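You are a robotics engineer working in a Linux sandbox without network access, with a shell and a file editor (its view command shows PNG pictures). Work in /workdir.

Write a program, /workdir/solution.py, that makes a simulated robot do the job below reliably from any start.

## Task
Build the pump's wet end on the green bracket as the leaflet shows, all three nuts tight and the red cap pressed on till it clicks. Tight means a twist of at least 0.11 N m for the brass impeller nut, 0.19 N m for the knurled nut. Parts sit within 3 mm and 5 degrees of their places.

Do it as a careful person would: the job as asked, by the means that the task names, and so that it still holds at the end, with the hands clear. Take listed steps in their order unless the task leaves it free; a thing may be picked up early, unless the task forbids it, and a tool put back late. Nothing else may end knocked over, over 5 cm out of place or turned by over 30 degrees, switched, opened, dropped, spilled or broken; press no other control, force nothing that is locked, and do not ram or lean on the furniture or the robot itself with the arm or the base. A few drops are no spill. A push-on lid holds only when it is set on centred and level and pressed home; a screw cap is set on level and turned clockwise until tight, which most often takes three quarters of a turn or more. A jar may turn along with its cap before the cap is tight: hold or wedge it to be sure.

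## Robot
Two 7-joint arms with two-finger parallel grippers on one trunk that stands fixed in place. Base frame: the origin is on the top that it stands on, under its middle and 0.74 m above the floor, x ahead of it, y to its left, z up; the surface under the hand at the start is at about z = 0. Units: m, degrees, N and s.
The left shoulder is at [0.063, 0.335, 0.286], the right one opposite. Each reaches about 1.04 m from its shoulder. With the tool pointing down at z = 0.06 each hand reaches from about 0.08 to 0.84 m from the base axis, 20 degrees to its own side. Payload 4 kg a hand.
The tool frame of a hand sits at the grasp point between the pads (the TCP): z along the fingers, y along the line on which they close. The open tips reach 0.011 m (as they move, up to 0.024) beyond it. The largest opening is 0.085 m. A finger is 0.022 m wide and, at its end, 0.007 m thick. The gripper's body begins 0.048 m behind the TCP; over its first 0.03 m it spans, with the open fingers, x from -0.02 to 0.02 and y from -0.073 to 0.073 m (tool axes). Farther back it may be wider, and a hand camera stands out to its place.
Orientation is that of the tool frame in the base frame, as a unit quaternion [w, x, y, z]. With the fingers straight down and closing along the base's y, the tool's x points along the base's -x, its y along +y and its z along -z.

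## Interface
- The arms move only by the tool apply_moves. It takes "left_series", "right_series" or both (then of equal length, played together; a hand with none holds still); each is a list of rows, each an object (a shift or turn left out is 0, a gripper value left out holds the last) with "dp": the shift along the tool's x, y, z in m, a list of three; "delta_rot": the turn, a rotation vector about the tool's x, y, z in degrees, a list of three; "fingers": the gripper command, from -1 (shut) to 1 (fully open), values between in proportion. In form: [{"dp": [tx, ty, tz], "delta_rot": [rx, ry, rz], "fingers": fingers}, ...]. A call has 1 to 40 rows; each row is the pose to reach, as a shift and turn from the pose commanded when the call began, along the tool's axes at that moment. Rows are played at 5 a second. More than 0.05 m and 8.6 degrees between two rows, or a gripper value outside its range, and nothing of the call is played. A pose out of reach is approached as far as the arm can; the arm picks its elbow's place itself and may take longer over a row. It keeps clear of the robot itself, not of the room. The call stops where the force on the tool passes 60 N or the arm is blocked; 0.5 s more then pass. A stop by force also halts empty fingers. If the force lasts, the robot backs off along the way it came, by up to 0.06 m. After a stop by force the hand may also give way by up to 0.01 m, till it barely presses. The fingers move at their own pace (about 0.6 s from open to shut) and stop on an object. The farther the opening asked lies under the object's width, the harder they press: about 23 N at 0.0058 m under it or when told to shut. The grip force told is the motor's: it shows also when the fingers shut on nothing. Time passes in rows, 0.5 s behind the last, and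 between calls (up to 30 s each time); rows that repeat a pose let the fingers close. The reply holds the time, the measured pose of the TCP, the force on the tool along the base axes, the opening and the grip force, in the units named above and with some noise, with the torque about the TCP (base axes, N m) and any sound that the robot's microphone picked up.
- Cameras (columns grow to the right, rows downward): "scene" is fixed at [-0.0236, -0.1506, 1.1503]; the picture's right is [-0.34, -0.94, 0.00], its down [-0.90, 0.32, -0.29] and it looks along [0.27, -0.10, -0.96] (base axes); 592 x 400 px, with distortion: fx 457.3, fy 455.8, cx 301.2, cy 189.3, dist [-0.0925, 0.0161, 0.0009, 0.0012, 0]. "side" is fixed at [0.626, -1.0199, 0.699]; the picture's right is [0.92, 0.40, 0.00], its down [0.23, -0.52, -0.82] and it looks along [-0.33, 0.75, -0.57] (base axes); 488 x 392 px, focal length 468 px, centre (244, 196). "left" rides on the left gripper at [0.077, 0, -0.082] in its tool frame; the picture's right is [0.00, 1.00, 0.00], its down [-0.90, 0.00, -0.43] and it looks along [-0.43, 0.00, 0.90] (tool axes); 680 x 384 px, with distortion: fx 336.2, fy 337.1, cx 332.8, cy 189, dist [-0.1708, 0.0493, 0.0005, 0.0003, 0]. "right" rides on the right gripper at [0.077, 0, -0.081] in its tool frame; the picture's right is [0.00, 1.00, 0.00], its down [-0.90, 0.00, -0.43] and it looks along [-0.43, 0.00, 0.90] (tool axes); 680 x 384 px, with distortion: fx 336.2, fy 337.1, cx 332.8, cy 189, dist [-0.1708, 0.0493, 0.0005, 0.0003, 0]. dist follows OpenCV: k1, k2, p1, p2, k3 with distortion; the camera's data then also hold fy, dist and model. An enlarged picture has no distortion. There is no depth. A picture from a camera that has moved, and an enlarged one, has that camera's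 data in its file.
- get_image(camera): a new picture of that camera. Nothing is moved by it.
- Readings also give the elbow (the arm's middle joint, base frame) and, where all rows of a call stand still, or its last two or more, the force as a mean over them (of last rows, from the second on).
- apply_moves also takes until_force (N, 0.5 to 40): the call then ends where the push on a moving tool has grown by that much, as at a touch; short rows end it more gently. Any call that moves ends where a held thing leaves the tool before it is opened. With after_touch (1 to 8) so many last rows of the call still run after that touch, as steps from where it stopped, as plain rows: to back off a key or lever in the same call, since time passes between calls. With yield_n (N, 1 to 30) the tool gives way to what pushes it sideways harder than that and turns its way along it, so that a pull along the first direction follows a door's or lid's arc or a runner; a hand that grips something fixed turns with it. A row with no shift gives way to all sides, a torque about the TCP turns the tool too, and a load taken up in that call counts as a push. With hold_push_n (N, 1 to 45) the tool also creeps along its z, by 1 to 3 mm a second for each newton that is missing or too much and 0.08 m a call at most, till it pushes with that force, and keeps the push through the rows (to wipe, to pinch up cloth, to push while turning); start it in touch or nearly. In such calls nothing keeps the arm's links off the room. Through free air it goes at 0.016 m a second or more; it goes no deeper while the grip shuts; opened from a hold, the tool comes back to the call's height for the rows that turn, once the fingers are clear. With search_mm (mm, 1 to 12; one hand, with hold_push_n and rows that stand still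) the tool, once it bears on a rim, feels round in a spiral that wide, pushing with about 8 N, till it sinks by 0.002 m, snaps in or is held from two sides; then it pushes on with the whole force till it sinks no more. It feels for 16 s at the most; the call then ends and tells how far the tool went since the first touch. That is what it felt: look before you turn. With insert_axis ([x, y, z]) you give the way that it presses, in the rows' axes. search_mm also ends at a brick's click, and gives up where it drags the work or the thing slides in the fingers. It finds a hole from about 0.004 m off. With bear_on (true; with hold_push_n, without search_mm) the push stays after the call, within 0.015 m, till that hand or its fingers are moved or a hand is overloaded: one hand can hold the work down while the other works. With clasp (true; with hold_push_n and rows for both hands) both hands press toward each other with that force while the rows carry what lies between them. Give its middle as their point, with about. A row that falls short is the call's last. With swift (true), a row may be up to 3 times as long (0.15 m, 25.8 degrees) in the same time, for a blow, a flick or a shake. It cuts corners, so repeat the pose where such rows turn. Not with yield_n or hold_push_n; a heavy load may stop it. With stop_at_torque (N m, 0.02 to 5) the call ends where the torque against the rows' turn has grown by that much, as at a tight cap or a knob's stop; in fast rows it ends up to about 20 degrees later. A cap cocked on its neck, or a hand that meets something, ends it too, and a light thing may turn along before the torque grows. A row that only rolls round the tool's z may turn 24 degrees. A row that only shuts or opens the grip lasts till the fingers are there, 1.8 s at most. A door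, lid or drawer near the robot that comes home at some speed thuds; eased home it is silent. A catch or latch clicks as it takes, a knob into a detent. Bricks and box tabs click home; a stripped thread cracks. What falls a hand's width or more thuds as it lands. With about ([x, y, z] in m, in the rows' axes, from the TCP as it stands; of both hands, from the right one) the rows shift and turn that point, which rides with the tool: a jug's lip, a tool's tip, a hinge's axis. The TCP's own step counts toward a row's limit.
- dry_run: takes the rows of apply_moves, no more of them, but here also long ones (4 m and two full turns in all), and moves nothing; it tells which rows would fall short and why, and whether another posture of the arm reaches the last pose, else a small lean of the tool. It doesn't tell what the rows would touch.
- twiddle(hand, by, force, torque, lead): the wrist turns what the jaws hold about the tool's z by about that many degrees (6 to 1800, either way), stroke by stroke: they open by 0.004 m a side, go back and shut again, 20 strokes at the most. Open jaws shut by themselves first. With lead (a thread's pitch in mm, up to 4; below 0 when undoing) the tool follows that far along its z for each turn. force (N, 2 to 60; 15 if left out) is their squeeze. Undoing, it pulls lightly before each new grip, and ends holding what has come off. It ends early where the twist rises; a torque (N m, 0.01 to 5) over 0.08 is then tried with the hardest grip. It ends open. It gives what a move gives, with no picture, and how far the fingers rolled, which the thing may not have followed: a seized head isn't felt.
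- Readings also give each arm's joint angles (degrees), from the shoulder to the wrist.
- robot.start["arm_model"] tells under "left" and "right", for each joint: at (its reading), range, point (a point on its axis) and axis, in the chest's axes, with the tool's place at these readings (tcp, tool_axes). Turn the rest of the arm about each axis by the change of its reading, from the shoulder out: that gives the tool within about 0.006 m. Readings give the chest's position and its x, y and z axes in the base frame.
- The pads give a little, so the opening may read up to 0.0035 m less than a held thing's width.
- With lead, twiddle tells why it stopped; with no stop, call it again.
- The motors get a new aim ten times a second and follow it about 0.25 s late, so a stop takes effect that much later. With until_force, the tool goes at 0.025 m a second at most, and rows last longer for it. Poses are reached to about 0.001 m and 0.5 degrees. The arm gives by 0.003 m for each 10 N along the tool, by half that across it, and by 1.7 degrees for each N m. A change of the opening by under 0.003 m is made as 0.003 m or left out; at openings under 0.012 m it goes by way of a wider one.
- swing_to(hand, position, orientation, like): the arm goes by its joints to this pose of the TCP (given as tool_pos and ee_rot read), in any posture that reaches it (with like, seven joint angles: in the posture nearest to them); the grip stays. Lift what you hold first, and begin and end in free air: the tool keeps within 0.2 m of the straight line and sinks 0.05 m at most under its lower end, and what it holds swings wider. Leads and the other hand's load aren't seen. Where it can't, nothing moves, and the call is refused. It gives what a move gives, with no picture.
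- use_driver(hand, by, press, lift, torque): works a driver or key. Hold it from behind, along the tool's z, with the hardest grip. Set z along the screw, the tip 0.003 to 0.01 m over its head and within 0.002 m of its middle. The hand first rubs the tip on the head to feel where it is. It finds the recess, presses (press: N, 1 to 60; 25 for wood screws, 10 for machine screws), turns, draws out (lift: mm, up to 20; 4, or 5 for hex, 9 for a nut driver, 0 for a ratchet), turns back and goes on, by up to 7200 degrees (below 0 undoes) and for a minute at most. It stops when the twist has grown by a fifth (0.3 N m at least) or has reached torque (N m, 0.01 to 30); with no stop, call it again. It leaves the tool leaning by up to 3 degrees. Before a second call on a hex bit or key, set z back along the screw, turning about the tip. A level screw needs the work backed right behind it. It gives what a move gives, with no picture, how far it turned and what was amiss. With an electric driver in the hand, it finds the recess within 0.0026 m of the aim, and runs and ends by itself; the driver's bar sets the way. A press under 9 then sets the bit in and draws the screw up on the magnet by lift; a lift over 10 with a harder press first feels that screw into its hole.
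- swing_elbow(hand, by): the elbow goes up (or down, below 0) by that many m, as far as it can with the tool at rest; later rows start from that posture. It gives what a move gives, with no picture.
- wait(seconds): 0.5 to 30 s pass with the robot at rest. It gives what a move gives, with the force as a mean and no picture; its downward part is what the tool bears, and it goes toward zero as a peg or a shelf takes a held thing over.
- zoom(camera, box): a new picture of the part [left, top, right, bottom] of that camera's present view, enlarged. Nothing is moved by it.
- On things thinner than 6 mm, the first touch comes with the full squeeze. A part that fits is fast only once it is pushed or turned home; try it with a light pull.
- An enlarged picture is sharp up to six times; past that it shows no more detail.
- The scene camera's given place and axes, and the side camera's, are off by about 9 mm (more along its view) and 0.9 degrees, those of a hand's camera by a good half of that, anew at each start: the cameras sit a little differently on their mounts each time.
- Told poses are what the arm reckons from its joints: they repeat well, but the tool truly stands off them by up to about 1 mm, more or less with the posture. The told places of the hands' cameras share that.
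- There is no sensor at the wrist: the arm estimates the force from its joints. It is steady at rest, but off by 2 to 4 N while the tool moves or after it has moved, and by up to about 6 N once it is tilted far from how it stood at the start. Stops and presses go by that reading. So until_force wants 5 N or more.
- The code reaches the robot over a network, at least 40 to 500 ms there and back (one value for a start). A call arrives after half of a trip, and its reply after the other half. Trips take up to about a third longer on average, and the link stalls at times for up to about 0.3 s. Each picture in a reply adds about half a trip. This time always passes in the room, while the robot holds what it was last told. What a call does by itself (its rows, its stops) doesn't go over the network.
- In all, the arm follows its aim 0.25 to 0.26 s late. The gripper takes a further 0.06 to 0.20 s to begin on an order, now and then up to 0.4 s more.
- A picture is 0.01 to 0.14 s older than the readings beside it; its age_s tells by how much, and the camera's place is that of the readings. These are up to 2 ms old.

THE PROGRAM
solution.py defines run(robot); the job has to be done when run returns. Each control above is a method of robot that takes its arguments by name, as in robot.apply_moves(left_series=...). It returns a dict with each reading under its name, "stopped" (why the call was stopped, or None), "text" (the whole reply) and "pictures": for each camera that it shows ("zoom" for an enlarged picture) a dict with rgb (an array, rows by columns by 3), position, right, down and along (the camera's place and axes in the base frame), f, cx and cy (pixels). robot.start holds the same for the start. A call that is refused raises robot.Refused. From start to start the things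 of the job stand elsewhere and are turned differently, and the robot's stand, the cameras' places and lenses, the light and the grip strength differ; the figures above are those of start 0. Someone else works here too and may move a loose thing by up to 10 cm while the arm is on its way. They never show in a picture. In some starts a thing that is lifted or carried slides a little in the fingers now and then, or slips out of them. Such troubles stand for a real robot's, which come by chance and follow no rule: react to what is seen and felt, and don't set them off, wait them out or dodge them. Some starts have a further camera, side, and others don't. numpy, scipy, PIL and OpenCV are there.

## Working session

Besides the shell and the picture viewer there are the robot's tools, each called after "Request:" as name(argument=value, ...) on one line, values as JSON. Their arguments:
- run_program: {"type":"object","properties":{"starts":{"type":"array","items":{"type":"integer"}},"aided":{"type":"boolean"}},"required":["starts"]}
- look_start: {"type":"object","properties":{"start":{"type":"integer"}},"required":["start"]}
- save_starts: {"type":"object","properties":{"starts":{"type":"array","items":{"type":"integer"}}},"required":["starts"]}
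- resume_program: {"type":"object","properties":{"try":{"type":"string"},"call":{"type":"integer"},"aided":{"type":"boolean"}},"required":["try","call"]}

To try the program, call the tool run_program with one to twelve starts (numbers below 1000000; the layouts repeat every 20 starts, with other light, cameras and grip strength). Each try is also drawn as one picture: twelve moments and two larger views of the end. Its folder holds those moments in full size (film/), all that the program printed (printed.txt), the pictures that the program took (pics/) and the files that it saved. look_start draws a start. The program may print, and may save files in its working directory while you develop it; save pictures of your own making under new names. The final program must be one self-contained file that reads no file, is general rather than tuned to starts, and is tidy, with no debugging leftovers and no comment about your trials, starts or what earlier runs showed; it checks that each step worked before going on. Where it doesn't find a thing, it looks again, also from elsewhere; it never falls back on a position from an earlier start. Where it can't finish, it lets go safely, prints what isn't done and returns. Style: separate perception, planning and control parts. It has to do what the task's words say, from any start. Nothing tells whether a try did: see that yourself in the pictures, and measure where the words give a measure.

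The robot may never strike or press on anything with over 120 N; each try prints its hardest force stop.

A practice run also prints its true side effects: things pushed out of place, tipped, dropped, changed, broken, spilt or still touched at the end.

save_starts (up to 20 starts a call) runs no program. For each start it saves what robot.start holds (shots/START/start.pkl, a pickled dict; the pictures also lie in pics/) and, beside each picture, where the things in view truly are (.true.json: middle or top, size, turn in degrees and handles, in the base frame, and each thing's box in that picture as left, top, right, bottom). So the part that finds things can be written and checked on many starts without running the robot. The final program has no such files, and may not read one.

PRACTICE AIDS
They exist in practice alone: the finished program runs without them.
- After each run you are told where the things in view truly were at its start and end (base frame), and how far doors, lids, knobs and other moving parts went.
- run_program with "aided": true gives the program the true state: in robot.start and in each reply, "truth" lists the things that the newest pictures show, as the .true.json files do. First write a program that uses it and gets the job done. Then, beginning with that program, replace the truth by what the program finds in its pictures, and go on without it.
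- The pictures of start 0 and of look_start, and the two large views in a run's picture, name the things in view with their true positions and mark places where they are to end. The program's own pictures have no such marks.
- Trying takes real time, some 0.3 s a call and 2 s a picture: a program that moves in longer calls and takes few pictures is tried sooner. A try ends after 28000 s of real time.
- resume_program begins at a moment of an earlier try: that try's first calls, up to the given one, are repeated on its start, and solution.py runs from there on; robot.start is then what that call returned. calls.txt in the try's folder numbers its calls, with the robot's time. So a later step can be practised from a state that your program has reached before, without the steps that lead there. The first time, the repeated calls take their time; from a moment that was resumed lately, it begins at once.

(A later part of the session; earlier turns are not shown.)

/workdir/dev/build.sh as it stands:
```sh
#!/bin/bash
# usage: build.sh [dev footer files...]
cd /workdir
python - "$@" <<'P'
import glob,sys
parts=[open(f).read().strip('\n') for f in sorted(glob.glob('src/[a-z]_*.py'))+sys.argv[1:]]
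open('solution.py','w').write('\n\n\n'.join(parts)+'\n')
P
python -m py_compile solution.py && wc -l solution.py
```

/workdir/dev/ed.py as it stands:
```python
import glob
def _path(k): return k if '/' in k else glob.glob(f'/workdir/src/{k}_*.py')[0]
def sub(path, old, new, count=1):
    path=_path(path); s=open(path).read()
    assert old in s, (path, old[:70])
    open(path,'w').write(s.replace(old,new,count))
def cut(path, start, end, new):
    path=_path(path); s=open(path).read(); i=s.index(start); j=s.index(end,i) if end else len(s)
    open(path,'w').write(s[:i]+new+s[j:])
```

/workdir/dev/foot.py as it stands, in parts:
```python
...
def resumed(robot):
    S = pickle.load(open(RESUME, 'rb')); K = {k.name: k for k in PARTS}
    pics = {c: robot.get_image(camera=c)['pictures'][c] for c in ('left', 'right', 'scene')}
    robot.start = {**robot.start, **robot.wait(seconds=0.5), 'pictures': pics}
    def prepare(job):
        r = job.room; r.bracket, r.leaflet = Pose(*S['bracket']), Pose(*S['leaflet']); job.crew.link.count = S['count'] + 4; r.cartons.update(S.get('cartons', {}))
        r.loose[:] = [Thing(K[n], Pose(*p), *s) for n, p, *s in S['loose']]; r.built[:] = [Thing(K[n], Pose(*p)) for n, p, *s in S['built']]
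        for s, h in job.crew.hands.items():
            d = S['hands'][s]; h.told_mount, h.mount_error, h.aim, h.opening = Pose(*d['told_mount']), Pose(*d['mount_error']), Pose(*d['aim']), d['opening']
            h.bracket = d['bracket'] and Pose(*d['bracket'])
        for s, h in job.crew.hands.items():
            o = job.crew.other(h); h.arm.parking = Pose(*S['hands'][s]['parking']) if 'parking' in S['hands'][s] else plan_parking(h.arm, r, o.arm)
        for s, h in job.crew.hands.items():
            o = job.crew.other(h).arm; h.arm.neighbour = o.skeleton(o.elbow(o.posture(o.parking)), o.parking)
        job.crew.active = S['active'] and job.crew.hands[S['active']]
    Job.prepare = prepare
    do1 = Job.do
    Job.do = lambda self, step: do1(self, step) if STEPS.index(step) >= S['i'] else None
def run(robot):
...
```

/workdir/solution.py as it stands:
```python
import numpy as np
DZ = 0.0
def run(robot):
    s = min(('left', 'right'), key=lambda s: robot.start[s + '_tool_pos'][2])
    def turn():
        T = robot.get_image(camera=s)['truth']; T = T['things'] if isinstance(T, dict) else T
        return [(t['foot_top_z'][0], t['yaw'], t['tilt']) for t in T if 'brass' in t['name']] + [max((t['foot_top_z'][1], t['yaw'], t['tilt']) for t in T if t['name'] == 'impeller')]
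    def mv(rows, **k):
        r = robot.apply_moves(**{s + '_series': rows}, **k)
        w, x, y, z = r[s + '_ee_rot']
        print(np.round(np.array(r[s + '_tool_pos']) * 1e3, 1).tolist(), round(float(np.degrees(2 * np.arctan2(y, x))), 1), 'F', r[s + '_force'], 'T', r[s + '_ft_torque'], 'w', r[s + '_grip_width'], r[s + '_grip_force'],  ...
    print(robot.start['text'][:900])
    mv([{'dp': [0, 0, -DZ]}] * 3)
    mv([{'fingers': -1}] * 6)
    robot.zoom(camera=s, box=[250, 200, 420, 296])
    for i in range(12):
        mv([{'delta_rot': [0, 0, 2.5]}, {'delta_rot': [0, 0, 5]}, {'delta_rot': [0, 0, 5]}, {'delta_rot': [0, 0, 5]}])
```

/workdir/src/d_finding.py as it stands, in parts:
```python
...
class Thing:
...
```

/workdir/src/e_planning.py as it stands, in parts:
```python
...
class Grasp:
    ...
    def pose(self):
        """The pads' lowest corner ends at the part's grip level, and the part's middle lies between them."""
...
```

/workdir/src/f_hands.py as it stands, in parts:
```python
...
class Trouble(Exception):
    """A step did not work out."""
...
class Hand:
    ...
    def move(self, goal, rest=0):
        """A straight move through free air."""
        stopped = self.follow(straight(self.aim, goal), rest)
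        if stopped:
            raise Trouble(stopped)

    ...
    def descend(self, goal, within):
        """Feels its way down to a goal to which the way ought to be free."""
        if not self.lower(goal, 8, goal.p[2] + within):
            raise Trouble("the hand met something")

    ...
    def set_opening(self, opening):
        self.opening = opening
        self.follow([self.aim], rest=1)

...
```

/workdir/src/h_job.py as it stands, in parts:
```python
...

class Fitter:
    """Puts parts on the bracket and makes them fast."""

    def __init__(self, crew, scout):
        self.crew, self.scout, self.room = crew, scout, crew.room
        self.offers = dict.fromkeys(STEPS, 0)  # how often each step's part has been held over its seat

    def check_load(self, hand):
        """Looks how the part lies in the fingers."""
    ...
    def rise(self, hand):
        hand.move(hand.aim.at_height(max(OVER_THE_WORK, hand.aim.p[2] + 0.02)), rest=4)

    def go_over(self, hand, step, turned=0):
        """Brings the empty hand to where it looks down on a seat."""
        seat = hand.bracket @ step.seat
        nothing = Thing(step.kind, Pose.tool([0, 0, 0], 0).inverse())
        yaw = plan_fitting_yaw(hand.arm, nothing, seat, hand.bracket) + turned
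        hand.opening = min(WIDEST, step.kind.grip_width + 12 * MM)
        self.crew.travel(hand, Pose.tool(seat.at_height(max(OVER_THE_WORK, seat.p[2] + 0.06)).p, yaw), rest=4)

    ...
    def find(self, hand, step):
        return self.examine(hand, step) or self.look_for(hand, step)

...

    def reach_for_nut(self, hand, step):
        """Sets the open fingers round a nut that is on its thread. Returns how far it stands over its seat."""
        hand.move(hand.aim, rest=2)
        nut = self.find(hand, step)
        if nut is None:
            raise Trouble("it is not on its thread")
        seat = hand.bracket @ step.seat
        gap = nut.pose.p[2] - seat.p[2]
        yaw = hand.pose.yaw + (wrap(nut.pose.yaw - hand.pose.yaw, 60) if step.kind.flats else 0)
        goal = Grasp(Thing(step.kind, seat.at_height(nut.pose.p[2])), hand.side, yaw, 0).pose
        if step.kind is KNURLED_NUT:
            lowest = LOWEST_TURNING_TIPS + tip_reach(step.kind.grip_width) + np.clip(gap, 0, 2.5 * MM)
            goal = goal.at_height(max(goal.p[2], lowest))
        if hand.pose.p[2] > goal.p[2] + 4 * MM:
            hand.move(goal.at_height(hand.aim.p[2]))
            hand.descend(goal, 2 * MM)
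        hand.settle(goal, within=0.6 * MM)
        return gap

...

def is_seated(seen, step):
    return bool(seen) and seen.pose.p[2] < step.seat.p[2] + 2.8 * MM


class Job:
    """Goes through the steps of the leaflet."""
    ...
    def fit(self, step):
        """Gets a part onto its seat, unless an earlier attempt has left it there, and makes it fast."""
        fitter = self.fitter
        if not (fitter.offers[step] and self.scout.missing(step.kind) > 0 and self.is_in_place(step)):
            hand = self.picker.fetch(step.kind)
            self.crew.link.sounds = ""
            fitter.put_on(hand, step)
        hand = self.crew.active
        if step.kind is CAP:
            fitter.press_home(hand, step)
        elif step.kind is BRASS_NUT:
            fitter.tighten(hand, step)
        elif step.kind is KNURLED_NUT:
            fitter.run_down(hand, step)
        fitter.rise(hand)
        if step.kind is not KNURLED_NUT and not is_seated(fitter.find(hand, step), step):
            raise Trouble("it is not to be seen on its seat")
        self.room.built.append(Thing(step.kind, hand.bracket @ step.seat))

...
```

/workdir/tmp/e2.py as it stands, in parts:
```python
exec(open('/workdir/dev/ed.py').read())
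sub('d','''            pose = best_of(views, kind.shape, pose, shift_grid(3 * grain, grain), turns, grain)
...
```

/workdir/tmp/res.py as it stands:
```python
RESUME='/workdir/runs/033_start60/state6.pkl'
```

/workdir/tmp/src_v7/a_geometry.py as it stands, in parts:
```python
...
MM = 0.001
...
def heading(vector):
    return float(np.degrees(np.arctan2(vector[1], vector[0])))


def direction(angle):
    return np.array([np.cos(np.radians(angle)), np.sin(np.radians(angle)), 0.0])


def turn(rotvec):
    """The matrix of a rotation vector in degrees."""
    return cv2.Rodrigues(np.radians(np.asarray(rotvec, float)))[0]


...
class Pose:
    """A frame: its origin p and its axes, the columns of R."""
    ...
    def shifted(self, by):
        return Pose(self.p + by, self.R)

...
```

```bash
cd /workdir && for r in runs/04[23]_* runs/037_*; do echo -n "${r:5} "; awk '/=== step 8/,/=== step 9/' $r/trace.txt | grep -a -E "twidd|seated" | sed -E "s/.*twidd.*'by': ([-0-9.]+).*'torque': ([0-9.]+).*q=\[[^]]*\] (\{'stopped': '(.))?.*rolled': ([-0-9.]+).*/[\1 \2 \4 \5]/; s/.*seated.* off \[[^,]*,[^,]*, ([^]]*)\].*/\1/" | tr '\n' ' '; echo; done; sed -n 1,120p src/g_crew.py
```

```text
042_start101 7.6 [900.0 0.13  900.0] 4.5 [900.0 0.13  900.0] 1.1 [688.66 0.13 t 169.0] [60.0 0.19 t 41.0] 0.6 
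042_start105 7.3 [900.0 0.13  900.0] 4.3 [900.0 0.13  900.0] 1.6 [817.98 0.13 t 160.0] [60.0 0.19 t 48.0] 0.2 
042_start108 7.0 [900.0 0.13  900.0] 3.7 [900.0 0.13  900.0] 0.8 [586.29 0.13 t 167.0] [60.0 0.19 t 2.0] 0.0 
042_start110 7.2 [900.0 0.13  900.0] 4.0 [900.0 0.13  900.0] 1.2 [699.83 0.13 t 172.0] [60.0 0.19 t 2.0] 0.3 
042_start113 6.7 [900.0 0.13  900.0] 4.1 [900.0 0.13  900.0] 0.6 [543.19 0.13 t 157.0] [60.0 0.19 t 48.0] 0.3 
042_start119 7.5 [900.0 0.13  900.0] 4.1 [900.0 0.13 t 810.0] [60.0 0.19  60.0] [60.0 0.13  60.0] 1.0 [661.43 0.13 t 98.0] [60.0 0.19 t 1.0] 0.2 
043_start122 7.1 [900.0 0.13  900.0] 3.8 [900.0 0.13  900.0] 1.2 [693.85 0.13 t 172.0] [60.0 0.19 t 1.0] 0.2 
043_start124 7.5 [900.0 0.13  900.0] 4.2 [900.0 0.13  900.0] 1.0 [639.96 0.13 t 172.0] [60.0 0.19 t 2.0] 0.4 
043_start126 7.5 [900.0 0.13  900.0] 4.3 [900.0 0.13  900.0] 1.0 [658.1 0.13 t 194.0] [60.0 0.19 t 2.0] 0.0 
043_start127 7.0 [900.0 0.13  900.0] 4.0 [900.0 0.13  900.0] 0.7 [562.92 0.13 t 167.0] [60.0 0.19 t 2.0] 0.5 
043_start130 7.0 [900.0 0.13  900.0] 3.9 [900.0 0.13  900.0] 0.8 [594.82 0.13 t 206.0] [60.0 0.19 t 2.0] -0.1 
043_start131 7.5 [900.0 0.13  900.0] 4.6 [900.0 0.13  900.0] 1.3 [739.34 0.13 t 167.0] [60.0 0.19 t 2.0] 0.5 
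043_start135 7.7 [900.0 0.13  900.0] 4.3 [900.0 0.13  900.0] 1.7 [848.19 0.13 t 172.0] [60.0 0.19 t 2.0] 0.2 
043_start137 6.9 [900.0 0.13  900.0] 3.6 [900.0 0.13 t 817.0] [60.0 0.19  60.0] [60.0 0.13  60.0] 0.6 [531.18 0.13 i 64.0] 0.3 0.2 [428.21 0.13 t 2.0] [60.0 0.19 t 1.0] 0.3 
037_start82 7.1 [900.0 0.13  900.0] 4.2 [900.0 0.13  900.0] 1.0 [647.64 0.13 t 172.0] [60.0 0.19 t 2.0] -0.0 
037_start83 6.7 [900.0 0.13  900.0] 3.3 [900.0 0.13 t 812.0] [60.0 0.19 t 18.0] 0.5 
037_start85 7.1 [900.0 0.13  900.0] 4.0 [900.0 0.13  900.0] 1.0 [635.25 0.13 t 168.0] [60.0 0.19 t 2.0] 0.6 
037_start86 7.1 [900.0 0.13  900.0] 4.2 [900.0 0.13 t 812.0] [60.0 0.19 t 37.0] 1.0 


# ======================================================================================
# Control: getting about, and looking round the bench
# ======================================================================================

MOST_TWIST = 55
# The yaws and leans from which a hand looks at the bracket.
ROUND_THE_BRACKET = ((180, 15), (115, -10), (245, -10), (180, -25), (140, 10), (220, 10), (90, 0), (270, 0))


class Crew:
    """The two hands. One of them works while the other waits out of the way."""

    def __init__(self, robot):
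        self.link = Link(robot)
        self.hands = {side: Hand(self.link, side) for side in SIDES}
        self.arms = {side: hand.arm for side, hand in self.hands.items()}
        self.room = Room(self.arms.values())
        self.active = None

    def other(self, hand):
        return next(other for other in self.hands.values() if other is not hand)

    def go(self, hand, goal, rest=0):
        route = plan_route(hand.arm, self.room, hand.aim, goal, hand.body, hand.held)
        stopped = hand.follow(route, rest) if route else "there is no clear way"
        if stopped:
            raise Trouble(stopped)

    def try_to_go(self, hand, goal, beyond=()):
        """Goes to the goal, and comes to rest there, if the robot can get there and to the poses beyond it."""
        route = plan_route(hand.arm, self.room, hand.aim, goal, hand.body if hand.held else hand_points(85), hand.held)
        if not route or not hand.can_follow(route + list(beyond)):
            return False
        stopped = hand.follow(route, rest=4)
        if stopped:
            raise Trouble(stopped)
        return True

    def go_home(self, hand, most_twist=MOST_TWIST):
        """Takes a hand high over the bench, and there brings its elbow up again if it has wandered."""
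        home = plan_home(hand.arm, self.room, hand.arm.polar(hand.aim)[3])
        self.go(hand, home)
        if hand.twist > most_twist:
            hand.swing(home)

    def park(self, hand):
        self.go_home(hand)
        hand.swing(hand.arm.parking)
        self.active = None

    def park_both(self):
        """Gives each arm its place to wait and takes it there, the one that is in the other's way first."""
        waiting = sorted(self.hands.values(), key=lambda hand: length(hand.pose.p - self.room.bracket.p))
        for hand in waiting:
            hand.arm.parking = plan_parking(hand.arm, self.room, self.other(hand).arm)
        for _ in range(6):
            hand = waiting.pop(0)
            hand.arm.neighbour = self.other(hand).skeleton
            try:
                self.park(hand)
            except Trouble:
                waiting.append(hand)
            if not waiting:
                for hand in self.hands.values():
                    hand.arm.neighbour = self.other(hand).skeleton
                return
        raise Trouble("the arms cannot get out of each other's way")

    def engage(self, hand):
        """Makes this the working hand, with its elbow well up."""
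        if self.active is not hand:
            if self.active:
                self.park(self.active)
            hand.arm.neighbour = self.other(hand).skeleton
            hand.swing(plan_home(hand.arm, self.room))
            self.active = hand
        elif hand.twist > MOST_TWIST and not hand.held:
            self.go_home(hand)

    def travel(self, hand, goal, rest=0):
        self.engage(hand)
        self.go(hand, goal, rest)

    def turn_eye(self, hand, point, yaw, lean, distance):
        """Turns the hand's camera on a point, from about the side that is asked. Returns whether that could be done."""
        self.engage(hand)
        poses = plan_eyes(hand.arm, self.room, hand.mount, point, yaw, lean, distance)
        return any(self.try_to_go(hand, pose) for pose in islice(poses, 8))


class Scout:
    """Finds out where things are, and enters them in the room."""

    def __init__(self, crew):
        self.crew, self.room, self.hands = crew, crew.room, list(crew.hands.values())
        self.fixed_cameras = {name: Lens(picture) for name, picture in crew.link.readings["pictures"].items() if name not in SIDES}

    def fixed_view(self, camera, box=None):
        if box:
            picture = self.crew.link.call("zoom", camera=camera, box=box)["pictures"]["zoom"]
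        else:
            picture = self.crew.link.call("get_image", camera=camera)["pictures"][camera]
        return View(picture, told_camera(picture))

    def wide_views(self):
        return [self.fixed_view(camera) for camera in self.fixed_cameras] + [hand.look() for hand in self.hands]

    def map_bench(self):
        """Finds the bracket and the leaflet, and takes the arms out of the way."""
        self.room.bracket, views = self.seek_bracket()
        self.place_leaflet(views, self.room.bracket.nudged([0, 300, 0, 0, 0, 0]))
        self.crew.park_both()

    def seek_bracket(self):
        """Returns the bracket's pose and the views that were taken. Till it is found, the hands only draw back and turn."""
        for turn_by in (0, 0, 45, -45, 90, -90, None):
            views = self.wide_views()
            bracket = find_bracket(views[-2:]) or find_bracket(
```

```bash
cd /workdir && cp -r src tmp/src_v8 && python - <<'E'
exec(open('/workdir/dev/ed.py').read())
sub('h','''    def reach_for_nut(self, hand, step):''','''    def free_rim(self, hand, step, under):
        """Shifts the diffuser under an impeller for as long as that leans with its rim on it, where it would jam the nut."""
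        for _ in range(4):
            impeller = self.find(hand, step)
            if impeller is None or impeller.pose.tilt < 0.9:
                return
            high_side = direction(heading(-impeller.pose.R[:, 2]))
            self.go_over(hand, under)
            grasp = Grasp(Thing(under.kind, hand.bracket @ under.seat), hand.side, hand.aim.yaw, 0)
            hand.descend(grasp.pose, 2 * MM)
            hand.set_opening(0)
            for by in (2 * MM, 0.4 * MM):
                hand.move(grasp.pose.shifted(high_side * by), rest=2)
            hand.set_opening(grasp.opening)
            self.rise(hand)

    def reach_for_nut(self, hand, step):''')
sub('h','''        fitter.rise(hand)
        if step.kind is not KNURLED_NUT and''','''        fitter.rise(hand)
        if step.kind is IMPELLER and self.room.built[-1].kind is DIFFUSER:
            fitter.free_rim(hand, step, STEPS[STEPS.index(step) - 1])
        if step.kind is not KNURLED_NUT and''')
E
grep -n "def heading" -A3 src/a_geometry.py
cat > tmp/stop9.py <<'E'
_do3 = Job.do
def do3(self, step):
    if step.kind is COVER: raise Trouble('dev stop')
    _do3(self, step)
Job.do = do3
E
for r in 037_start83 037_start86 042_start119 043_start122 043_start137; do grep -a "=== step 7" runs/$r/trace.txt; done
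echo "RESUME='/workdir/runs/037_start86/state7.pkl'" > tmp/res.py; dev/build.sh dev/dbg.py tmp/res.py dev/foot.py tmp/stop9.py
```

```text
31:def heading(vector):
32-    return float(np.degrees(np.arctan2(vector[1], vector[0])))
33-
34-
=== step 7 impeller call 271 real 275
=== step 7 impeller call 222 real 245
=== step 7 impeller call 262 real 275
=== step 7 impeller call 236 real 257
=== step 7 impeller call 258 real 295
2593 solution.py
```

Request:
resume_program(try="runs/037_start86", call=222, aided=true)

```text
start 86: the program ran to its end; ended at 644 s after 107 calls; force stops 0; side effects: none; picture: runs/050_start86/film.png
truly, at the start (base frame, m): ceramic seal ring middle [0.27, 0.202, 0.005], turned 166.0 degrees; spring seal middle [0.166, 0.151, 0.008], turned -1.0 degrees; steel seal chamber middle [0.212, 0.093, 0.014], turned -43.0 degrees; impeller middle [0.23, -0.026, 0.011], turned -64.0 degrees; impeller middle [0.052, -0.09, 0.011], turned 121.0 degrees; impeller middle [0.304, 0.007, 0.011], turned 142.0 degrees; diffuser ring middle [0.204, -0.186, 0.013], turned 86.0 degrees; diffuser ring middle [0.469, -0.054, 0.013], turned 78.0 degrees; inlet cover middle [0.692, -0.293, 0.027], turned -19.0 degrees; brass impeller nut middle [0.566, -0.308, 0.008], turned 133.0 degrees; knurled nut middle [0.536, -0.127, 0.009], turned 20.0 degrees; knurled nut middle [0.541, -0.42, 0.009], turned 62.0 degrees; red dust cap middle [0.483, -0.253, 0.008], turned 164.0 degrees; leaflet middle [0.579, 0.084, 0.133], turned -45.0 degrees
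truly, at the end (base frame, m): ceramic seal ring middle [0.368, -0.128, 0.038], turned 170.0 degrees; spring seal middle [0.367, -0.127, 0.051], turned 13.0 degrees; steel seal chamber middle [0.368, -0.127, 0.048], turned 47.0 degrees; impeller middle [0.368, -0.127, 0.07], turned -105.0 degrees; impeller middle [0.368, -0.127, 0.114], turned 134.0 degrees; impeller middle [0.368, -0.127, 0.092], turned 15.0 degrees; diffuser ring middle [0.368, -0.128, 0.093], turned 91.0 degrees; diffuser ring middle [0.368, -0.128, 0.071], turned 44.0 degrees; inlet cover middle [0.692, -0.293, 0.027], turned -19.0 degrees; brass impeller nut middle [0.368, -0.127, 0.134], turned -19.0 degrees; knurled nut middle [0.536, -0.127, 0.009], turned 20.0 degrees; knurled nut middle [0.541, -0.42, 0.009], turned 62.0 degrees; red dust cap middle [0.483, -0.253, 0.008], turned 164.0 degrees; leaflet middle [0.579, 0.084, 0.133], turned -45.0 degrees
Trouble with the brass nut: it is no longer as it was.
Stopping: dev stop.
Not done: inlet cover, knurled nut, knurled nut, red cap.
real 167 cpu 12
```

```bash
cd /workdir && awk '/=== step 7/,/=== step 9/' runs/050_start86/trace.txt | grep -a -v -E "scan|dry" | sed -n 14,60p | cut -c1-230; awk '/=== step 8/,/=== step 9/' runs/050_start86/trace.txt | grep -a -E "twidd|seated" | sed -E "s/.*twidd.*'by': ([-0-9.]+).*'torque': ([0-9.]+).*q=\[[^]]*\] (\{'stopped': '(.))?.*rolled': ([-0-9.]+).*/[\1 \2 \4 \5]/; s/.*seated.* off \[[^,]*,[^,]*, ([^]]*)\].*/\1/" | tr '\n' ' '
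```

```text
  #240 t=367.4 apply l n=3  p=[368.1, -128.7, 187.2] yaw=104.7 F=[-0.1, 0.6, -0.4] w=17.5 q=[56, 38, 0, 74, 0, 68, 19] 
  held impeller [0.2, -0.5, 34.6] yaw=59.8 tilt=1.7 s=0.64 was [-0.3, 0.0, 35.9] 59.7  | true-est [-0.5, 1.8, -0.1] tilt 1
  refit [-0.25, -0.05, 0.11] -0.02 0.84
  #243 t=369.1 apply l n=3  p=[367.4, -128.8, 174.4] yaw=104.7 F=[0.4, 0.4, -0.7] w=17.5 q=[56, 40, 0, 73, 0, 68, 19] 
  #244 t=371.5 apply l n=5 {'until_force': 10} p=[368.1, -128.6, 139.7] yaw=104.8 F=[0.0, 2.7, 5.8] w=17.5 q=[56, 42, 0, 76, 0, 64, 19] 
  #245 t=373.2 apply l n=2  p=[368.0, -128.5, 139.7] yaw=104.7 F=[0.4, -0.1, 0.2] w=27.0 q=[56, 42, 0, 76, 0, 64, 19] 
  #246 t=375.0 apply l n=6  p=[367.8, -129.0, 179.8] yaw=104.7 F=[0.8, 1.0, -0.6] w=27.0 q=[56, 40, 0, 72, 1, 69, 19] 
  seated impeller [367.9, -127.7, 104.8] yaw=-15.3 tilt=1.9 s=0.69 off [-0.1, 0.2, 1.4]  | true-est [-0.0, 1.1, -0.8] tilt 2
  #248 t=377.2 apply l n=7  p=[367.7, -128.5, 180.1] yaw=124.8 F=[-0.4, -0.2, 0.2] w=72.6 q=[58, 39, 4, 75, -3, 66, 1] 
  #249 t=380.7 apply l n=8 {'until_force': 8} p=[368.2, -127.9, 112.7] yaw=124.8 F=[0.5, 0.4, -0.9] w=72.6 q=[58, 43, 4, 80, -3, 57, 1] 
  #250 t=382.4 apply l n=2  p=[368.1, -127.9, 112.8] yaw=124.8 F=[0.7, 0.5, -0.8] w=58.9 q=[58, 43, 4, 80, -3, 57, 1] 
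  #251 t=383.6 apply l n=3  p=[367.6, -126.8, 112.8] yaw=124.8 F=[0.3, 0.6, -0.8] w=58.9 q=[58, 43, 4, 80, -3, 57, 1] 
  #252 t=384.9 apply l n=3  p=[368.0, -127.8, 113.0] yaw=124.8 F=[0.1, 1.5, -0.7] w=58.9 q=[58, 43, 4, 80, -3, 57, 1] 
  #253 t=386.1 apply l n=2  p=[368.0, -127.8, 113.0] yaw=124.8 F=[0.5, 0.4, -0.8] w=71.8 q=[58, 43, 4, 80, -3, 57, 1] 
  #254 t=387.9 apply l n=6  p=[367.6, -127.4, 180.1] yaw=124.8 F=[-1.5, 0.8, -0.2] w=71.8 q=[58, 38, 4, 75, -2, 66, 1] 
  seated impeller [368.0, -128.5, 103.8] yaw=-15.0 tilt=0.1 s=0.68 off [-0.0, -0.6, 0.4]  | true-est [-0.0, 1.5, 0.2] tilt 0
  seated impeller [368.0, -128.5, 103.8] yaw=-15.0 tilt=0.1 s=0.68 off [0.0, -0.6, 0.4]  | true-est [-0.0, 1.5, 0.2] tilt 0
=== step 8 brass nut call 256 real 32
  #257 t=391.3 apply l n=8  p=[273.0, 15.7, 420.0] yaw=125.0 F=[-1.0, 0.2, -0.9] w=71.8 q=[59, 9, 4, 76, 0, 95, 0] 
  #258 t=393.9 swing l n=0  p=[341.8, 228.0, 499.7] yaw=160.1 F=[-1.4, 0.2, -0.8] w=71.8 q=[31, 0, 12, 71, 0, 109, 0] 
  #259 t=399.6 swing r n=0  p=[377.0, -119.4, 419.8] yaw=-146.5 F=[1.7, -1.2, -1.7] w=27.0 q=[30, 9, -5, 76, 1, 95, -1] 
  #261 t=403.6 apply r n=16  p=[566.6, -309.4, 80.8] yaw=162.8 F=[-0.2, 0.5, 0.2] w=27.0 q=[9, 41, 12, 92, -10, 48, -11] 
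  recognise [('brass', 0.74)] [567.0, -310.0] -> brass nut [567.3, -306.7, 0.2] yaw=42.8 tilt=0.0 s=0.70  | true-est [-1.3, -1.3, -0.4] tilt 0
  take right lean=0 yaw=163 cost=14 suits=True
  #264 t=406.4 apply r n=5 {'until_force': 8} p=[567.2, -306.7, 46.2] yaw=162.8 F=[0.8, 0.1, 0.0] w=27.0 q=[9, 44, 11, 93, -11, 43, -10] 
  #265 t=407.6 apply r n=3  p=[567.3, -306.7, 46.6] yaw=162.8 F=[0.8, 0.1, 0.0] w=27.0 q=[9, 44, 11, 93, -11, 43, -10] 
Trouble with the brass nut: it is no longer as it was.
  #267 t=410.0 apply r n=8  p=[567.0, -306.5, 200.3] yaw=162.8 F=[-1.0, -0.3, -1.6] w=27.0 q=[11, 32, 13, 84, -8, 65, -13] 
  #269 t=412.5 apply r n=8  p=[480.5, -330.3, 300.0] yaw=145.0 F=[-0.5, 1.2, -1.8] w=85.1 q=[32, 7, 27, 104, 10, 56, -46] 
  recognise [('brass', 0.77), ('brass', 0.75)] [515.0, -375.0] -> brass nut [514.2, -374.8, 0.1] yaw=53.4 tilt=0.0 s=0.80  | true-est [-1.2, -1.2, -0.4] tilt 0
  recognise [('brass', 0.37)] [640.0, -274.0] -> None  | true-est [-126.5, -101.9, -0.3] tilt 0
  recognise [('brass', 0.34)] [745.0, -310.0] -> None  | true-est [-232.2, -65.5, -0.3] tilt 0
  recognise [('brass', 0.29)] [731.0, -294.0] -> None  | true-est [-218.2, -81.6, -0.3] tilt 0
  recognise [('brass', 0.27), ('brass', 0.26)] [392.0, -226.0] -> None  | true-est [120.7, -150.0, -10.2] tilt 0
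  recognise [('brass', 0.25)] [658.0, -291.0] -> None  | true-est [-145.4, -85.1, -0.3] tilt 0
  recognise [('brass', 0.16)] [413.0, -178.0] -> None  | true-est [100.4, -198.1, -10.2] tilt 0
  #282 t=421.7 apply r n=10  p=[514.1, -374.7, 81.1] yaw=113.3 F=[0.9, -0.5, 0.0] w=27.7 q=[9, 37, 22, 103, -20, 44, -43] 
  recognise [('brass', 0.8)] [514.0, -375.0] -> brass nut [514.4, -375.1, -0.0] yaw=54.2 tilt=0.0 s=0.62  | true-est [-1.4, -0.9, -0.2] tilt 0
  take right lean=0 yaw=114 cost=19 suits=True
  recognise [('knurl', 0.28)] [651.0, -262.0] -> None  | true-est [-115.3, 134.8, 0.5] tilt 0
  #286 t=425.0 apply r n=5 {'until_force': 8} p=[514.2, -374.8, 46.3] yaw=113.9 F=[0.9, -0.3, 0.5] w=27.7 q=[8, 41, 20, 104, -21, 39, -41] 
  #287 t=426.2 apply r n=3  p=[514.3, -374.9, 46.6] yaw=113.9 F=[0.9, -0.4, 0.4] w=27.7 q=[8, 41, 20, 104, -21, 39, -41] 
  close brass nut [514.5, -375.2, -0.3] yaw=54.4 tilt=0.0 s=0.62  | true-est [-1.5, -0.8, 0.1] tilt 0
  #289 t=428.3 apply r n=4 {'until_force': 8} p=[514.5, -375.2, 25.2] yaw=114.3 F=[0.5, 0.5, -0.1] w=27.7 q=[7, 43, 19, 105, -22, 36, -40] 
  #290 t=429.4 apply r n=2  p=[514.6, -375.1, 25.5] yaw=114.3 F=[0.5, 0.6, -0.1] w=27.7 q=[7, 43, 19, 105, -22, 36, -40] 
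  close brass nut [514.1, -374.9, -0.2] yaw=54.5 tilt=0.0 s=0.62  | true-est [-1.1, -1.1, -0.0] tilt 0
  #292 t=431.0 apply r n=2  p=[514.6, -375.1, 25.3] yaw=114.4 F=[0.5, 0.5, -0.1] w=16.0 q=[7, 43, 19, 105, -22, 36, -40] 
7.4 [900.0 0.13  900.0] 4.0 [900.0 0.13  900.0] 1.2 [705.12 0.13 t 172.0] [60.0 0.19 t 2.0] 0.4 
```

```bash
cd /workdir && python - <<'E'
exec(open('/workdir/dev/ed.py').read())
cut('h','    def free_rim(','    def reach_for_nut(','''    def free_rim(self, hand, step):
        """Sees to it that an impeller does not lean with its rim on the casing under it, where it would jam the nut.

        The casing is shifted toward the rim's high side or, if it lies too deep to be taken, the impeller the other way.
        """
        under = STEPS[STEPS.index(step) - 1]
        shifted, sense = (step, 1) if under.kind.lean else (under, -1)
        for _ in range(3):
            impeller = self.find(hand, step)
            if not is_seated(impeller, step) or impeller.pose.tilt < 0.9:
                return
            way = sense * direction(heading(impeller.pose.R[:, 2]))
            self.go_over(hand, shifted)
            grasp = Grasp(Thing(shifted.kind, hand.bracket @ shifted.seat), hand.side, hand.aim.yaw, 0)
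            hand.descend(grasp.pose, 2 * MM)
            hand.set_opening(0)
            for by in (2 * MM, 0.4 * MM):
                hand.move(grasp.pose.shifted(way * by), rest=2)
            hand.set_opening(grasp.opening)
            self.rise(hand)

    def reach_for_nut(''' [:-len('    def reach_for_nut(')])
sub('h','''        if step.kind is IMPELLER and self.room.built[-1].kind is DIFFUSER:
            fitter.free_rim(hand, step, STEPS[STEPS.index(step) - 1])
''','''        if step.kind is IMPELLER:
            fitter.free_rim(hand, step)
''')
sub('h','''def is_seated(seen, step):
    return bool(seen) and seen.pose.p[2] < step.seat.p[2] + 2.8 * MM


''','')
sub('h','''class Fitter:''','''def is_seated(seen, step):
    return bool(seen) and seen.pose.p[2] < step.seat.p[2] + 2.8 * MM


class Fitter:''')
E
grep -a "=== step [34]" runs/042_start108/trace.txt
cat > tmp/stop4.py <<'E'
_do3 = Job.do
def do3(self, step):
    if step.kind is DIFFUSER: raise Trouble('dev stop')
    _do3(self, step)
Job.do = do3
E
echo "RESUME='/workdir/runs/042_start108/state3.pkl'" > tmp/res.py; dev/build.sh dev/dbg.py tmp/res.py dev/foot.py; python - <<'E'
s=open('/workdir/solution.py').read()
s=s.replace("    Job.do = lambda self, step: do1(self, step) if STEPS.index(step) >= S['i'] else None","    Job.do = lambda self, step: do1(self, step) if STEPS.index(step) == S['i'] else None")
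open('/workdir/solution.py','w').write(s)
E
```

```text
=== step 3 impeller call 121 real 125
=== step 4 diffuser ring call 145 real 151
2591 solution.py
```

Request:
resume_program(try="runs/042_start108", call=121, aided=true)

```text
start 108: the program ran to its end; ended at 276 s after 51 calls; force stops 0; side effects: none; picture: runs/051_start108/film.png
truly, at the start (base frame, m): ceramic seal ring middle [0.422, 0.149, 0.005], turned 96.0 degrees; spring seal middle [0.294, -0.029, 0.008], turned -150.0 degrees; steel seal chamber middle [0.417, 0.249, 0.014], turned -123.0 degrees; impeller middle [0.314, 0.32, 0.011], turned 151.0 degrees; impeller middle [0.354, 0.417, 0.011], turned 36.0 degrees; impeller middle [0.238, 0.439, 0.011], turned -155.0 degrees; diffuser ring middle [0.235, -0.3, 0.013], turned -118.0 degrees; diffuser ring middle [0.094, -0.05, 0.013], turned -3.0 degrees; inlet cover middle [0.354, -0.149, 0.027], turned -129.0 degrees; brass impeller nut middle [0.219, 0.154, 0.008], turned 98.0 degrees; knurled nut middle [0.316, -0.277, 0.009], turned -28.0 degrees; knurled nut middle [0.207, -0.036, 0.009], turned -173.0 degrees; red dust cap middle [0.16, 0.151, 0.008], turned -88.0 degrees; leaflet middle [0.63, 0.078, 0.133], turned -90.0 degrees; diffuser carton middle [0.64, 0.63, 0.06], turned -86.0 degrees
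truly, at the end (base frame, m): ceramic seal ring middle [0.32, 0.1, 0.039], turned 44.0 degrees; spring seal middle [0.32, 0.1, 0.051], turned -143.0 degrees; steel seal chamber middle [0.417, 0.249, 0.014], turned -123.0 degrees; impeller middle [0.32, 0.1, 0.071], turned 150.0 degrees; impeller middle [0.354, 0.417, 0.011], turned 36.0 degrees; impeller middle [0.238, 0.439, 0.011], turned -155.0 degrees; diffuser ring middle [0.235, -0.3, 0.013], turned -118.0 degrees; diffuser ring middle [0.094, -0.05, 0.013], turned -3.0 degrees; inlet cover middle [0.354, -0.149, 0.027], turned -129.0 degrees; brass impeller nut middle [0.219, 0.154, 0.008], turned 98.0 degrees; knurled nut middle [0.316, -0.277, 0.009], turned -28.0 degrees; knurled nut middle [0.207, -0.036, 0.009], turned -173.0 degrees; red dust cap middle [0.16, 0.151, 0.008], turned -88.0 degrees
Trouble with the impeller: the robot refused apply_moves: row 1 steps farther than a row can; nothing moved.
The wet end is built.
real 39 cpu 6
```

```bash
cd /workdir && head -30 runs/051_start108/trace.txt | cut -c1-250; sed -n 112,124p runs/042_start108/calls.txt | cut -c1-150; awk '/=== step 2/,/=== step 3/' runs/042_start108/trace.txt | cut -c1-220 | tail -22; tail -5 runs/042_start108/printed.txt
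```

```text
=== step 3 impeller call 125 real 2
  #127 t=194.8 apply l n=14  p=[354.6, 419.1, 184.3] yaw=-115.0 F=[1.4, -4.6, 0.2] w=29.9 q=[11, 10, 33, 122, -7, 49, -39] 
  recognise [('impel', 0.85)] [355.0, 419.0] -> impeller [354.4, 417.8, -0.8] yaw=5.1 tilt=0.0 s=0.85  | true-est [-0.4, -0.8, 0.8] tilt 0
  take left lean=0 yaw=-115 cost=13 suits=True
  scan 1 0.4 s; missing {}
  #130 t=198.6 apply l n=5 {'until_force': 8} p=[354.7, 417.7, 146.0] yaw=-115.0 F=[0.3, -2.9, 2.7] w=29.9 q=[11, 15, 34, 126, -13, 42, -34] 
  #131 t=200.0 apply l n=3  p=[354.8, 417.6, 146.1] yaw=-115.0 F=[0.3, -2.8, 2.7] w=29.9 q=[11, 15, 34, 126, -13, 42, -34] 
Trouble with the impeller: the robot refused apply_moves: row 1 steps farther than a row can; nothing moved.
  #132 t=202.0 apply l n=4  p=[354.5, 418.0, 199.8] yaw=-115.0 F=[2.9, -3.2, 1.5] w=29.9 q=[14, 8, 36, 121, -6, 52, -40] 
  #133 t=206.3 apply l n=12  p=[344.4, 78.1, 418.8] yaw=-173.1 F=[-0.6, -2.1, 2.1] w=29.9 q=[46, 9, 6, 76, -1, 95, -47] 
  #134 t=215.1 swing l n=0  p=[-42.4, 611.9, 500.3] yaw=-70.0 F=[2.3, -0.1, -1.0] w=29.9 q=[-66, -1, 44, 71, 0, 109, 0] 
  #135 t=222.2 swing r n=0  p=[256.9, -5.1, 419.8] yaw=-121.4 F=[0.1, -1.8, -1.0] w=85.3 q=[57, 9, -2, 76, 0, 95, 0] 
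  #137 t=225.1 apply r n=9  p=[304.8, 75.7, 252.0] yaw=-121.0 F=[0.4, -0.6, -0.7] w=85.3 q=[56, 16, -3, 101, 1, 48, -1] 
  cal bracket [315.2, 102.7, -9.6] yaw=-90.4 tilt=0.6 s=0.72
  #140 t=229.8 apply r n=14  p=[370.2, 98.3, 246.7] yaw=174.5 F=[0.2, 0.8, 0.6] w=85.3 q=[54, 37, 10, 66, -14, 84, -49] 
  cal bracket [316.8, 105.0, -8.6] yaw=-90.6 tilt=0.5 s=0.67
  #143 t=236.4 apply r n=23  p=[304.2, 122.0, 253.4] yaw=-55.4 F=[1.1, -0.9, -1.4] w=85.3 q=[51, 32, -18, 75, 10, 74, 56] 
  cal bracket [316.5, 95.3, -8.9] yaw=-90.4 tilt=0.5 s=0.72
  #146 t=240.8 apply r n=14  p=[352.7, 156.6, 241.0] yaw=-121.0 F=[0.4, 0.9, -1.1] w=85.3 q=[58, 53, -2, 38, 1, 105, 0] 
  cal bracket [313.6, 98.7, -8.2] yaw=-90.5 tilt=0.3 s=0.68
  mount [ 1.79 -0.14 -9.22] [-0.34  0.61 -0.47] bracket [319.72  99.83  -0.24] -89.79 miss 0.16
  #149 t=244.8 apply r n=10  p=[314.7, 321.2, 90.0] yaw=-119.3 F=[0.3, 0.2, -0.4] w=29.9 q=[68, 68, -2, 31, 2, 81, -8] 
  recognise [('impel', 0.85)] [315.0, 321.0] -> impeller [314.2, 320.0, -0.2] yaw=1.2 tilt=0.0 s=0.75  | true-est [-0.2, 0.0, 0.2] tilt 0
  take right lean=0 yaw=-119 cost=11 suits=True
  recognise [('diffu', 0.48), ('knurl', 0.31)] [417.0, 248.0] -> knurled nut [413.1, 250.2, -0.0] yaw=7.5 tilt=0.0 s=0.35  | true-est [-206.1, -286.2, 0.5] tilt 0
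  scan 1 0.8 s; missing {}
  #153 t=248.8 apply r n=5 {'until_force': 8} p=[314.5, 319.8, 51.4] yaw=-118.9 F=[0.0, 1.0, 1.0] w=29.9 q=[68, 69, -2, 35, 2, 76, -8] 
  #154 t=250.2 apply r n=3  p=[314.5, 319.9, 51.6] yaw=-118.9 F=[0.0, 0.9, 1.0] w=29.9 q=[68, 69, -2, 35, 2, 76, -8] 
  close impeller [314.1, 319.7, -0.4] yaw=1.6 tilt=0.0 s=0.75  | true-est [-0.1, 0.3, 0.4] tilt 0
  #156 t=252.3 apply r n=3 {'until_force': 8} p=[314.1, 319.2, 35.2] yaw=-118.4 F=[0.3, -0.7, 0.1] w=29.9 q=[68, 70, -2, 36, 2, 74, -8] 
112 173.5 s apply_moves
113 175.1 s apply_moves
114 176.6 s apply_moves
115 178.2 s apply_moves
116 183.2 s apply_moves
117 184.6 s apply_moves
118 186.2 s apply_moves
119 188.0 s apply_moves
120 190.1 s apply_moves
121 190.4 s zoom
122 191.8 s dry_run
123 195.4 s apply_moves
124 195.7 s zoom
  #101 t=158.2 apply l n=4 {'until_force': 8} p=[425.1, 263.9, 54.3] yaw=-120.0 F=[2.9, -1.4, -1.1] w=72.0 q=[12, 39, 22, 112, -39, 51, -22] 
  #102 t=159.5 apply l n=3  p=[425.2, 263.9, 54.5] yaw=-120.2 F=[2.9, -1.4, -1.1] w=72.0 q=[12, 39, 22, 112, -39, 51, -22] 
  close seal chamber [417.3, 249.2, -0.1] yaw=0.0 tilt=0.0 s=0.79  | true-est [-0.3, -0.2, 0.6] tilt 0
  #104 t=162.0 apply l n=4 {'until_force': 8} p=[425.4, 264.0, 28.4] yaw=-120.0 F=[2.1, -2.5, -0.8] w=72.0 q=[10, 43, 20, 113, -42, 48, -20] 
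  #105 t=163.1 apply l n=2  p=[425.5, 264.0, 28.5] yaw=-120.2 F=[2.0, -2.3, -0.7] w=72.0 q=[10, 43, 20, 113, -42, 48, -20] 
  close seal chamber [417.2, 248.9, -0.4] yaw=0.0 tilt=0.0 s=0.79  | true-est [-0.2, 0.1, 0.9] tilt 0
  #107 t=165.5 apply l n=2  p=[425.0, 263.5, 28.7] yaw=-120.1 F=[0.9, -1.2, 0.7] w=59.0 q=[10, 42, 20, 113, -42, 48, -20] 
  #108 t=166.7 apply l n=2  p=[424.9, 263.6, 83.1] yaw=-120.1 F=[4.0, -4.6, -2.7] w=59.0 q=[13, 36, 23, 111, -36, 55, -26] 
  #109 t=171.3 apply l n=19  p=[336.6, 100.8, 180.7] yaw=180.0 F=[1.9, -1.6, -1.2] w=59.0 q=[38, 27, 10, 100, -15, 72, -21] 
  held seal chamber [-7.9, 0.2, 33.4] yaw=-121.6 tilt=20.0 s=0.69 was [-5.7, 0.0, 33.0] -121.6  | true-est [-0.5, 0.2, -0.2] tilt 0
  refit [0.35, 0.07, 0.22] -0.15 0.72
  #112 t=173.5 apply l n=3  p=[339.4, 101.1, 169.0] yaw=180.0 F=[2.0, -2.0, -1.3] w=59.0 q=[38, 29, 10, 100, -15, 70, -21] 
  #113 t=175.1 apply l n=4  p=[340.2, 100.1, 168.9] yaw=180.0 F=[0.8, -3.1, -0.6] w=59.0 q=[38, 29, 10, 100, -15, 70, -21] 
  #114 t=176.6 apply l n=4  p=[339.2, 100.5, 168.3] yaw=180.0 F=[1.3, -2.9, -0.7] w=59.0 q=[38, 29, 10, 100, -15, 70, -21] 
  #115 t=178.2 apply l n=4  p=[339.5, 100.2, 168.8] yaw=180.0 F=[1.0, -2.8, -2.5] w=59.0 q=[38, 29, 10, 100, -15, 70, -21] 
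  #116 t=183.2 apply l n=12 {'until_force': 10} p=[339.6, 100.1, 68.7] yaw=180.0 F=[1.2, -0.9, 0.0] w=59.0 q=[37, 39, 9, 105, -18, 56, -16] 
  #117 t=184.6 apply l n=3  p=[339.7, 100.0, 68.9] yaw=180.0 F=[1.3, -1.0, 0.0] w=59.0 q=[37, 39, 9, 105, -18, 56, -16] 
  #118 t=186.2 apply l n=4 {'until_force': 8} p=[339.1, 100.1, 63.2] yaw=180.0 F=[-0.9, -2.0, 6.9] w=59.0 q=[37, 40, 9, 105, -19, 55, -15] 
  #119 t=188.0 apply l n=2  p=[339.1, 100.2, 63.1] yaw=180.0 F=[1.1, -3.0, 1.7] w=68.4 q=[37, 40, 9, 105, -19, 55, -15] 
  #120 t=190.1 apply l n=7  p=[339.7, 100.4, 180.3] yaw=180.0 F=[2.7, -3.0, 1.0] w=68.4 q=[38, 28, 11, 99, -15, 72, -21] 
  seated seal chamber [321.4, 100.2, 33.5] yaw=-90.0 tilt=0.3 s=0.75 off [0.8, 0.2, -0.2]  | true-est [-0.5, -0.3, 1.0] tilt 0
=== step 3 impeller call 121 real 125
Trouble with the diffuser ring: it is no longer as it was.
The wet end is built.
real 883 cpu 44
```

```bash
cd /workdir && cat > tmp/force.py <<'E'
_find = Fitter.find
_forced = set()
def find(self, hand, step):
    seen = _find(self, hand, step)
    if seen and step.kind is IMPELLER and step not in _forced:
        _forced.add(step)
        if seen.pose.tilt < 0.9:
            a = np.random.default_rng(len(_forced) + int(hand.pose.p[0] * 1e4)).uniform(0, 360)
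            seen = Thing(seen.kind, Pose(seen.pose.p, turn(direction(a) * 2)), seen.score)
    return seen
Fitter.find = find
E
dev/build.sh dev/dbg.py dev/foot.py tmp/force.py tmp/stop9.py; cat > tmp/nut.sh <<'E'
for r in "$@"; do echo -n "${r:5} "; grep -a -E "seated impeller" $r/trace.txt | sed -E 's/.*tilt=([0-9.]+) s=([0-9.]+) off.* tilt (.*)/S(\1 t\3)/' | tr '\n' ' '; awk '/=== step 8/,/=== step 9/' $r/trace.txt | grep -a -E "twidd|seated" | sed -E "s/.*twidd.*'by': ([-0-9.]+).*'torque': ([0-9.]+).*q=\[[^]]*\] (\{'stopped': '(.))?.*rolled': ([-0-9.]+).*/[\4\5]/; s/.*seated.* off \[[^,]*,[^,]*, ([^]]*)\].*/\1/" | tr '\n' ' '; echo; done
E
```

```text
2608 solution.py
```

Request:
run_program(starts=[108,119,122], aided=true)

```text
start 108: the program ran to its end; ended at 766 s after 359 calls; force stops 0; side effects: none; picture: runs/052_start108/film.png
truly, at the start (base frame, m): ceramic seal ring middle [0.422, 0.149, 0.005], turned 96.0 degrees; spring seal middle [0.294, -0.029, 0.008], turned -150.0 degrees; steel seal chamber middle [0.417, 0.249, 0.014], turned -123.0 degrees; impeller middle [0.314, 0.32, 0.011], turned 151.0 degrees; impeller middle [0.354, 0.417, 0.011], turned 36.0 degrees; impeller middle [0.238, 0.439, 0.011], turned -155.0 degrees; diffuser ring middle [0.235, -0.3, 0.013], turned -118.0 degrees; diffuser ring middle [0.094, -0.05, 0.013], turned -3.0 degrees; inlet cover middle [0.354, -0.149, 0.027], turned -129.0 degrees; brass impeller nut middle [0.219, 0.154, 0.008], turned 98.0 degrees; knurled nut middle [0.316, -0.277, 0.009], turned -28.0 degrees; knurled nut middle [0.207, -0.036, 0.009], turned -173.0 degrees; red dust cap middle [0.16, 0.151, 0.008], turned -88.0 degrees; leaflet middle [0.63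, 0.078, 0.133], turned -90.0 degrees; diffuser carton middle [0.64, 0.63, 0.06], turned -86.0 degrees
truly, at the end (base frame, m): ceramic seal ring middle [0.319, 0.1, 0.038], turned 26.0 degrees; spring seal middle [0.32, 0.1, 0.051], turned -131.0 degrees; steel seal chamber middle [0.32, 0.1, 0.048], turned 178.0 degrees; impeller middle [0.32, 0.1, 0.092], turned 148.0 degrees; impeller middle [0.32, 0.1, 0.07], turned -92.0 degrees; impeller middle [0.32, 0.1, 0.114], turned 90.0 degrees; diffuser ring middle [0.32, 0.1, 0.071], turned 148.0 degrees; diffuser ring middle [0.32, 0.099, 0.093], turned -54.0 degrees; inlet cover middle [0.354, -0.149, 0.027], turned -129.0 degrees; brass impeller nut middle [0.32, 0.1, 0.134], turned -175.0 degrees; knurled nut middle [0.316, -0.277, 0.009], turned -28.0 degrees; knurled nut middle [0.207, -0.036, 0.009], turned -173.0 degrees; red dust cap middle [0.16, 0.151, 0.008], turned -88.0 degrees
Stopping: dev stop.
Not done: inlet cover, knurled nut, knurled nut, red cap.
real 337 cpu 31

start 119: the program ran to its end; ended at 690 s after 377 calls; force stops 0; side effects: none; picture: runs/052_start119/film.png
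truly, at the start (base frame, m): ceramic seal ring middle [0.241, -0.131, 0.005], turned -28.0 degrees; spring seal middle [0.395, 0.131, 0.008], turned 128.0 degrees; steel seal chamber middle [0.346, -0.109, 0.014], turned -107.0 degrees; impeller middle [0.247, -0.039, 0.011], turned 103.0 degrees; impeller middle [0.224, 0.038, 0.011], turned 143.0 degrees; impeller middle [0.086, 0.09, 0.011], turned 82.0 degrees; diffuser ring middle [0.558, -0.099, 0.013], turned 13.0 degrees; diffuser ring middle [0.79, 0.078, 0.013], turned 104.0 degrees; inlet cover middle [0.575, 0.08, 0.027], turned -31.0 degrees; brass impeller nut middle [0.692, -0.236, 0.008], turned 175.0 degrees; knurled nut middle [0.439, -0.144, 0.009], turned 157.0 degrees; knurled nut middle [0.627, -0.114, 0.009], turned -128.0 degrees; red dust cap middle [0.48, 0.184, 0.008], turned 90.0 degrees; leaflet middle [0.444, 0.327, 0.133], turned 1.0 degrees
truly, at the end (base frame, m): ceramic seal ring middle [0.4, 0.02, 0.038], turned -88.0 degrees; spring seal middle [0.4, 0.02, 0.051], turned 60.0 degrees; steel seal chamber middle [0.4, 0.02, 0.048], turned -137.0 degrees; impeller middle [0.4, 0.02, 0.092], turned 117.0 degrees; impeller middle [0.4, 0.02, 0.07], turned 178.0 degrees; impeller middle [0.4, 0.02, 0.114], turned 57.0 degrees; diffuser ring middle [0.4, 0.02, 0.071], turned 19.0 degrees; diffuser ring middle [0.4, 0.021, 0.093], turned 80.0 degrees; inlet cover middle [0.575, 0.08, 0.027], turned -31.0 degrees; brass impeller nut middle [0.4, 0.02, 0.133], turned -55.0 degrees; knurled nut middle [0.439, -0.144, 0.009], turned 157.0 degrees; knurled nut middle [0.627, -0.114, 0.009], turned -128.0 degrees; red dust cap middle [0.48, 0.184, 0.008], turned 90.0 degrees; leaflet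 middle [0.444, 0.327, 0.133], turned 1.0 degrees
Stopping: dev stop.
Not done: inlet cover, knurled nut, knurled nut, red cap.
real 341 cpu 33

start 122: the program ran to its end; ended at 737 s after 357 calls; force stops 0; side effects: none; picture: runs/052_start122/film.png
truly, at the start (base frame, m): ceramic seal ring middle [0.25, 0.269, 0.005], turned 149.0 degrees; spring seal middle [0.275, 0.184, 0.008], turned -57.0 degrees; steel seal chamber middle [0.163, 0.213, 0.014], turned 46.0 degrees; impeller middle [0.392, 0.12, 0.011], turned -76.0 degrees; impeller middle [0.092, 0.087, 0.011], turned -62.0 degrees; impeller middle [0.235, 0.448, 0.011], turned 100.0 degrees; diffuser ring middle [0.134, -0.138, 0.013], turned -46.0 degrees; diffuser ring middle [0.247, -0.279, 0.013], turned 88.0 degrees; inlet cover middle [0.376, -0.258, 0.027], turned -32.0 degrees; brass impeller nut middle [0.191, -0.064, 0.008], turned 176.0 degrees; knurled nut middle [0.343, -0.061, 0.009], turned -71.0 degrees; knurled nut middle [0.369, -0.38, 0.009], turned -41.0 degrees; red dust cap middle [0.252, -0.148, 0.008], turned 70.0 degrees; leaflet middle [0.574, -0.03, 0.133], turned -88.0 degrees; shaft seal carton middle [0.59, -0.47, 0.045], turned -97.0 degrees
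truly, at the end (base frame, m): ceramic seal ring middle [0.27, 0.05, 0.038], turned 170.0 degrees; spring seal middle [0.27, 0.05, 0.051], turned -61.0 degrees; steel seal chamber middle [0.27, 0.05, 0.048], turned 47.0 degrees; impeller middle [0.27, 0.05, 0.07], turned -96.0 degrees; impeller middle [0.27, 0.05, 0.092], turned -90.0 degrees; impeller middle [0.27, 0.05, 0.114], turned -31.0 degrees; diffuser ring middle [0.27, 0.05, 0.071], turned -140.0 degrees; diffuser ring middle [0.271, 0.049, 0.093], turned 84.0 degrees; inlet cover middle [0.376, -0.258, 0.027], turned -32.0 degrees; brass impeller nut middle [0.27, 0.05, 0.134], turned -44.0 degrees; knurled nut middle [0.343, -0.061, 0.009], turned -71.0 degrees; knurled nut middle [0.369, -0.38, 0.009], turned -41.0 degrees; red dust cap middle [0.252, -0.148, 0.008], turned 70.0 degrees; leaflet middle [0.574, -0.03, 0.133], turned -88.0 degrees
Stopping: dev stop.
Not done: inlet cover, knurled nut, knurled nut, red cap.
real 336 cpu 28
```

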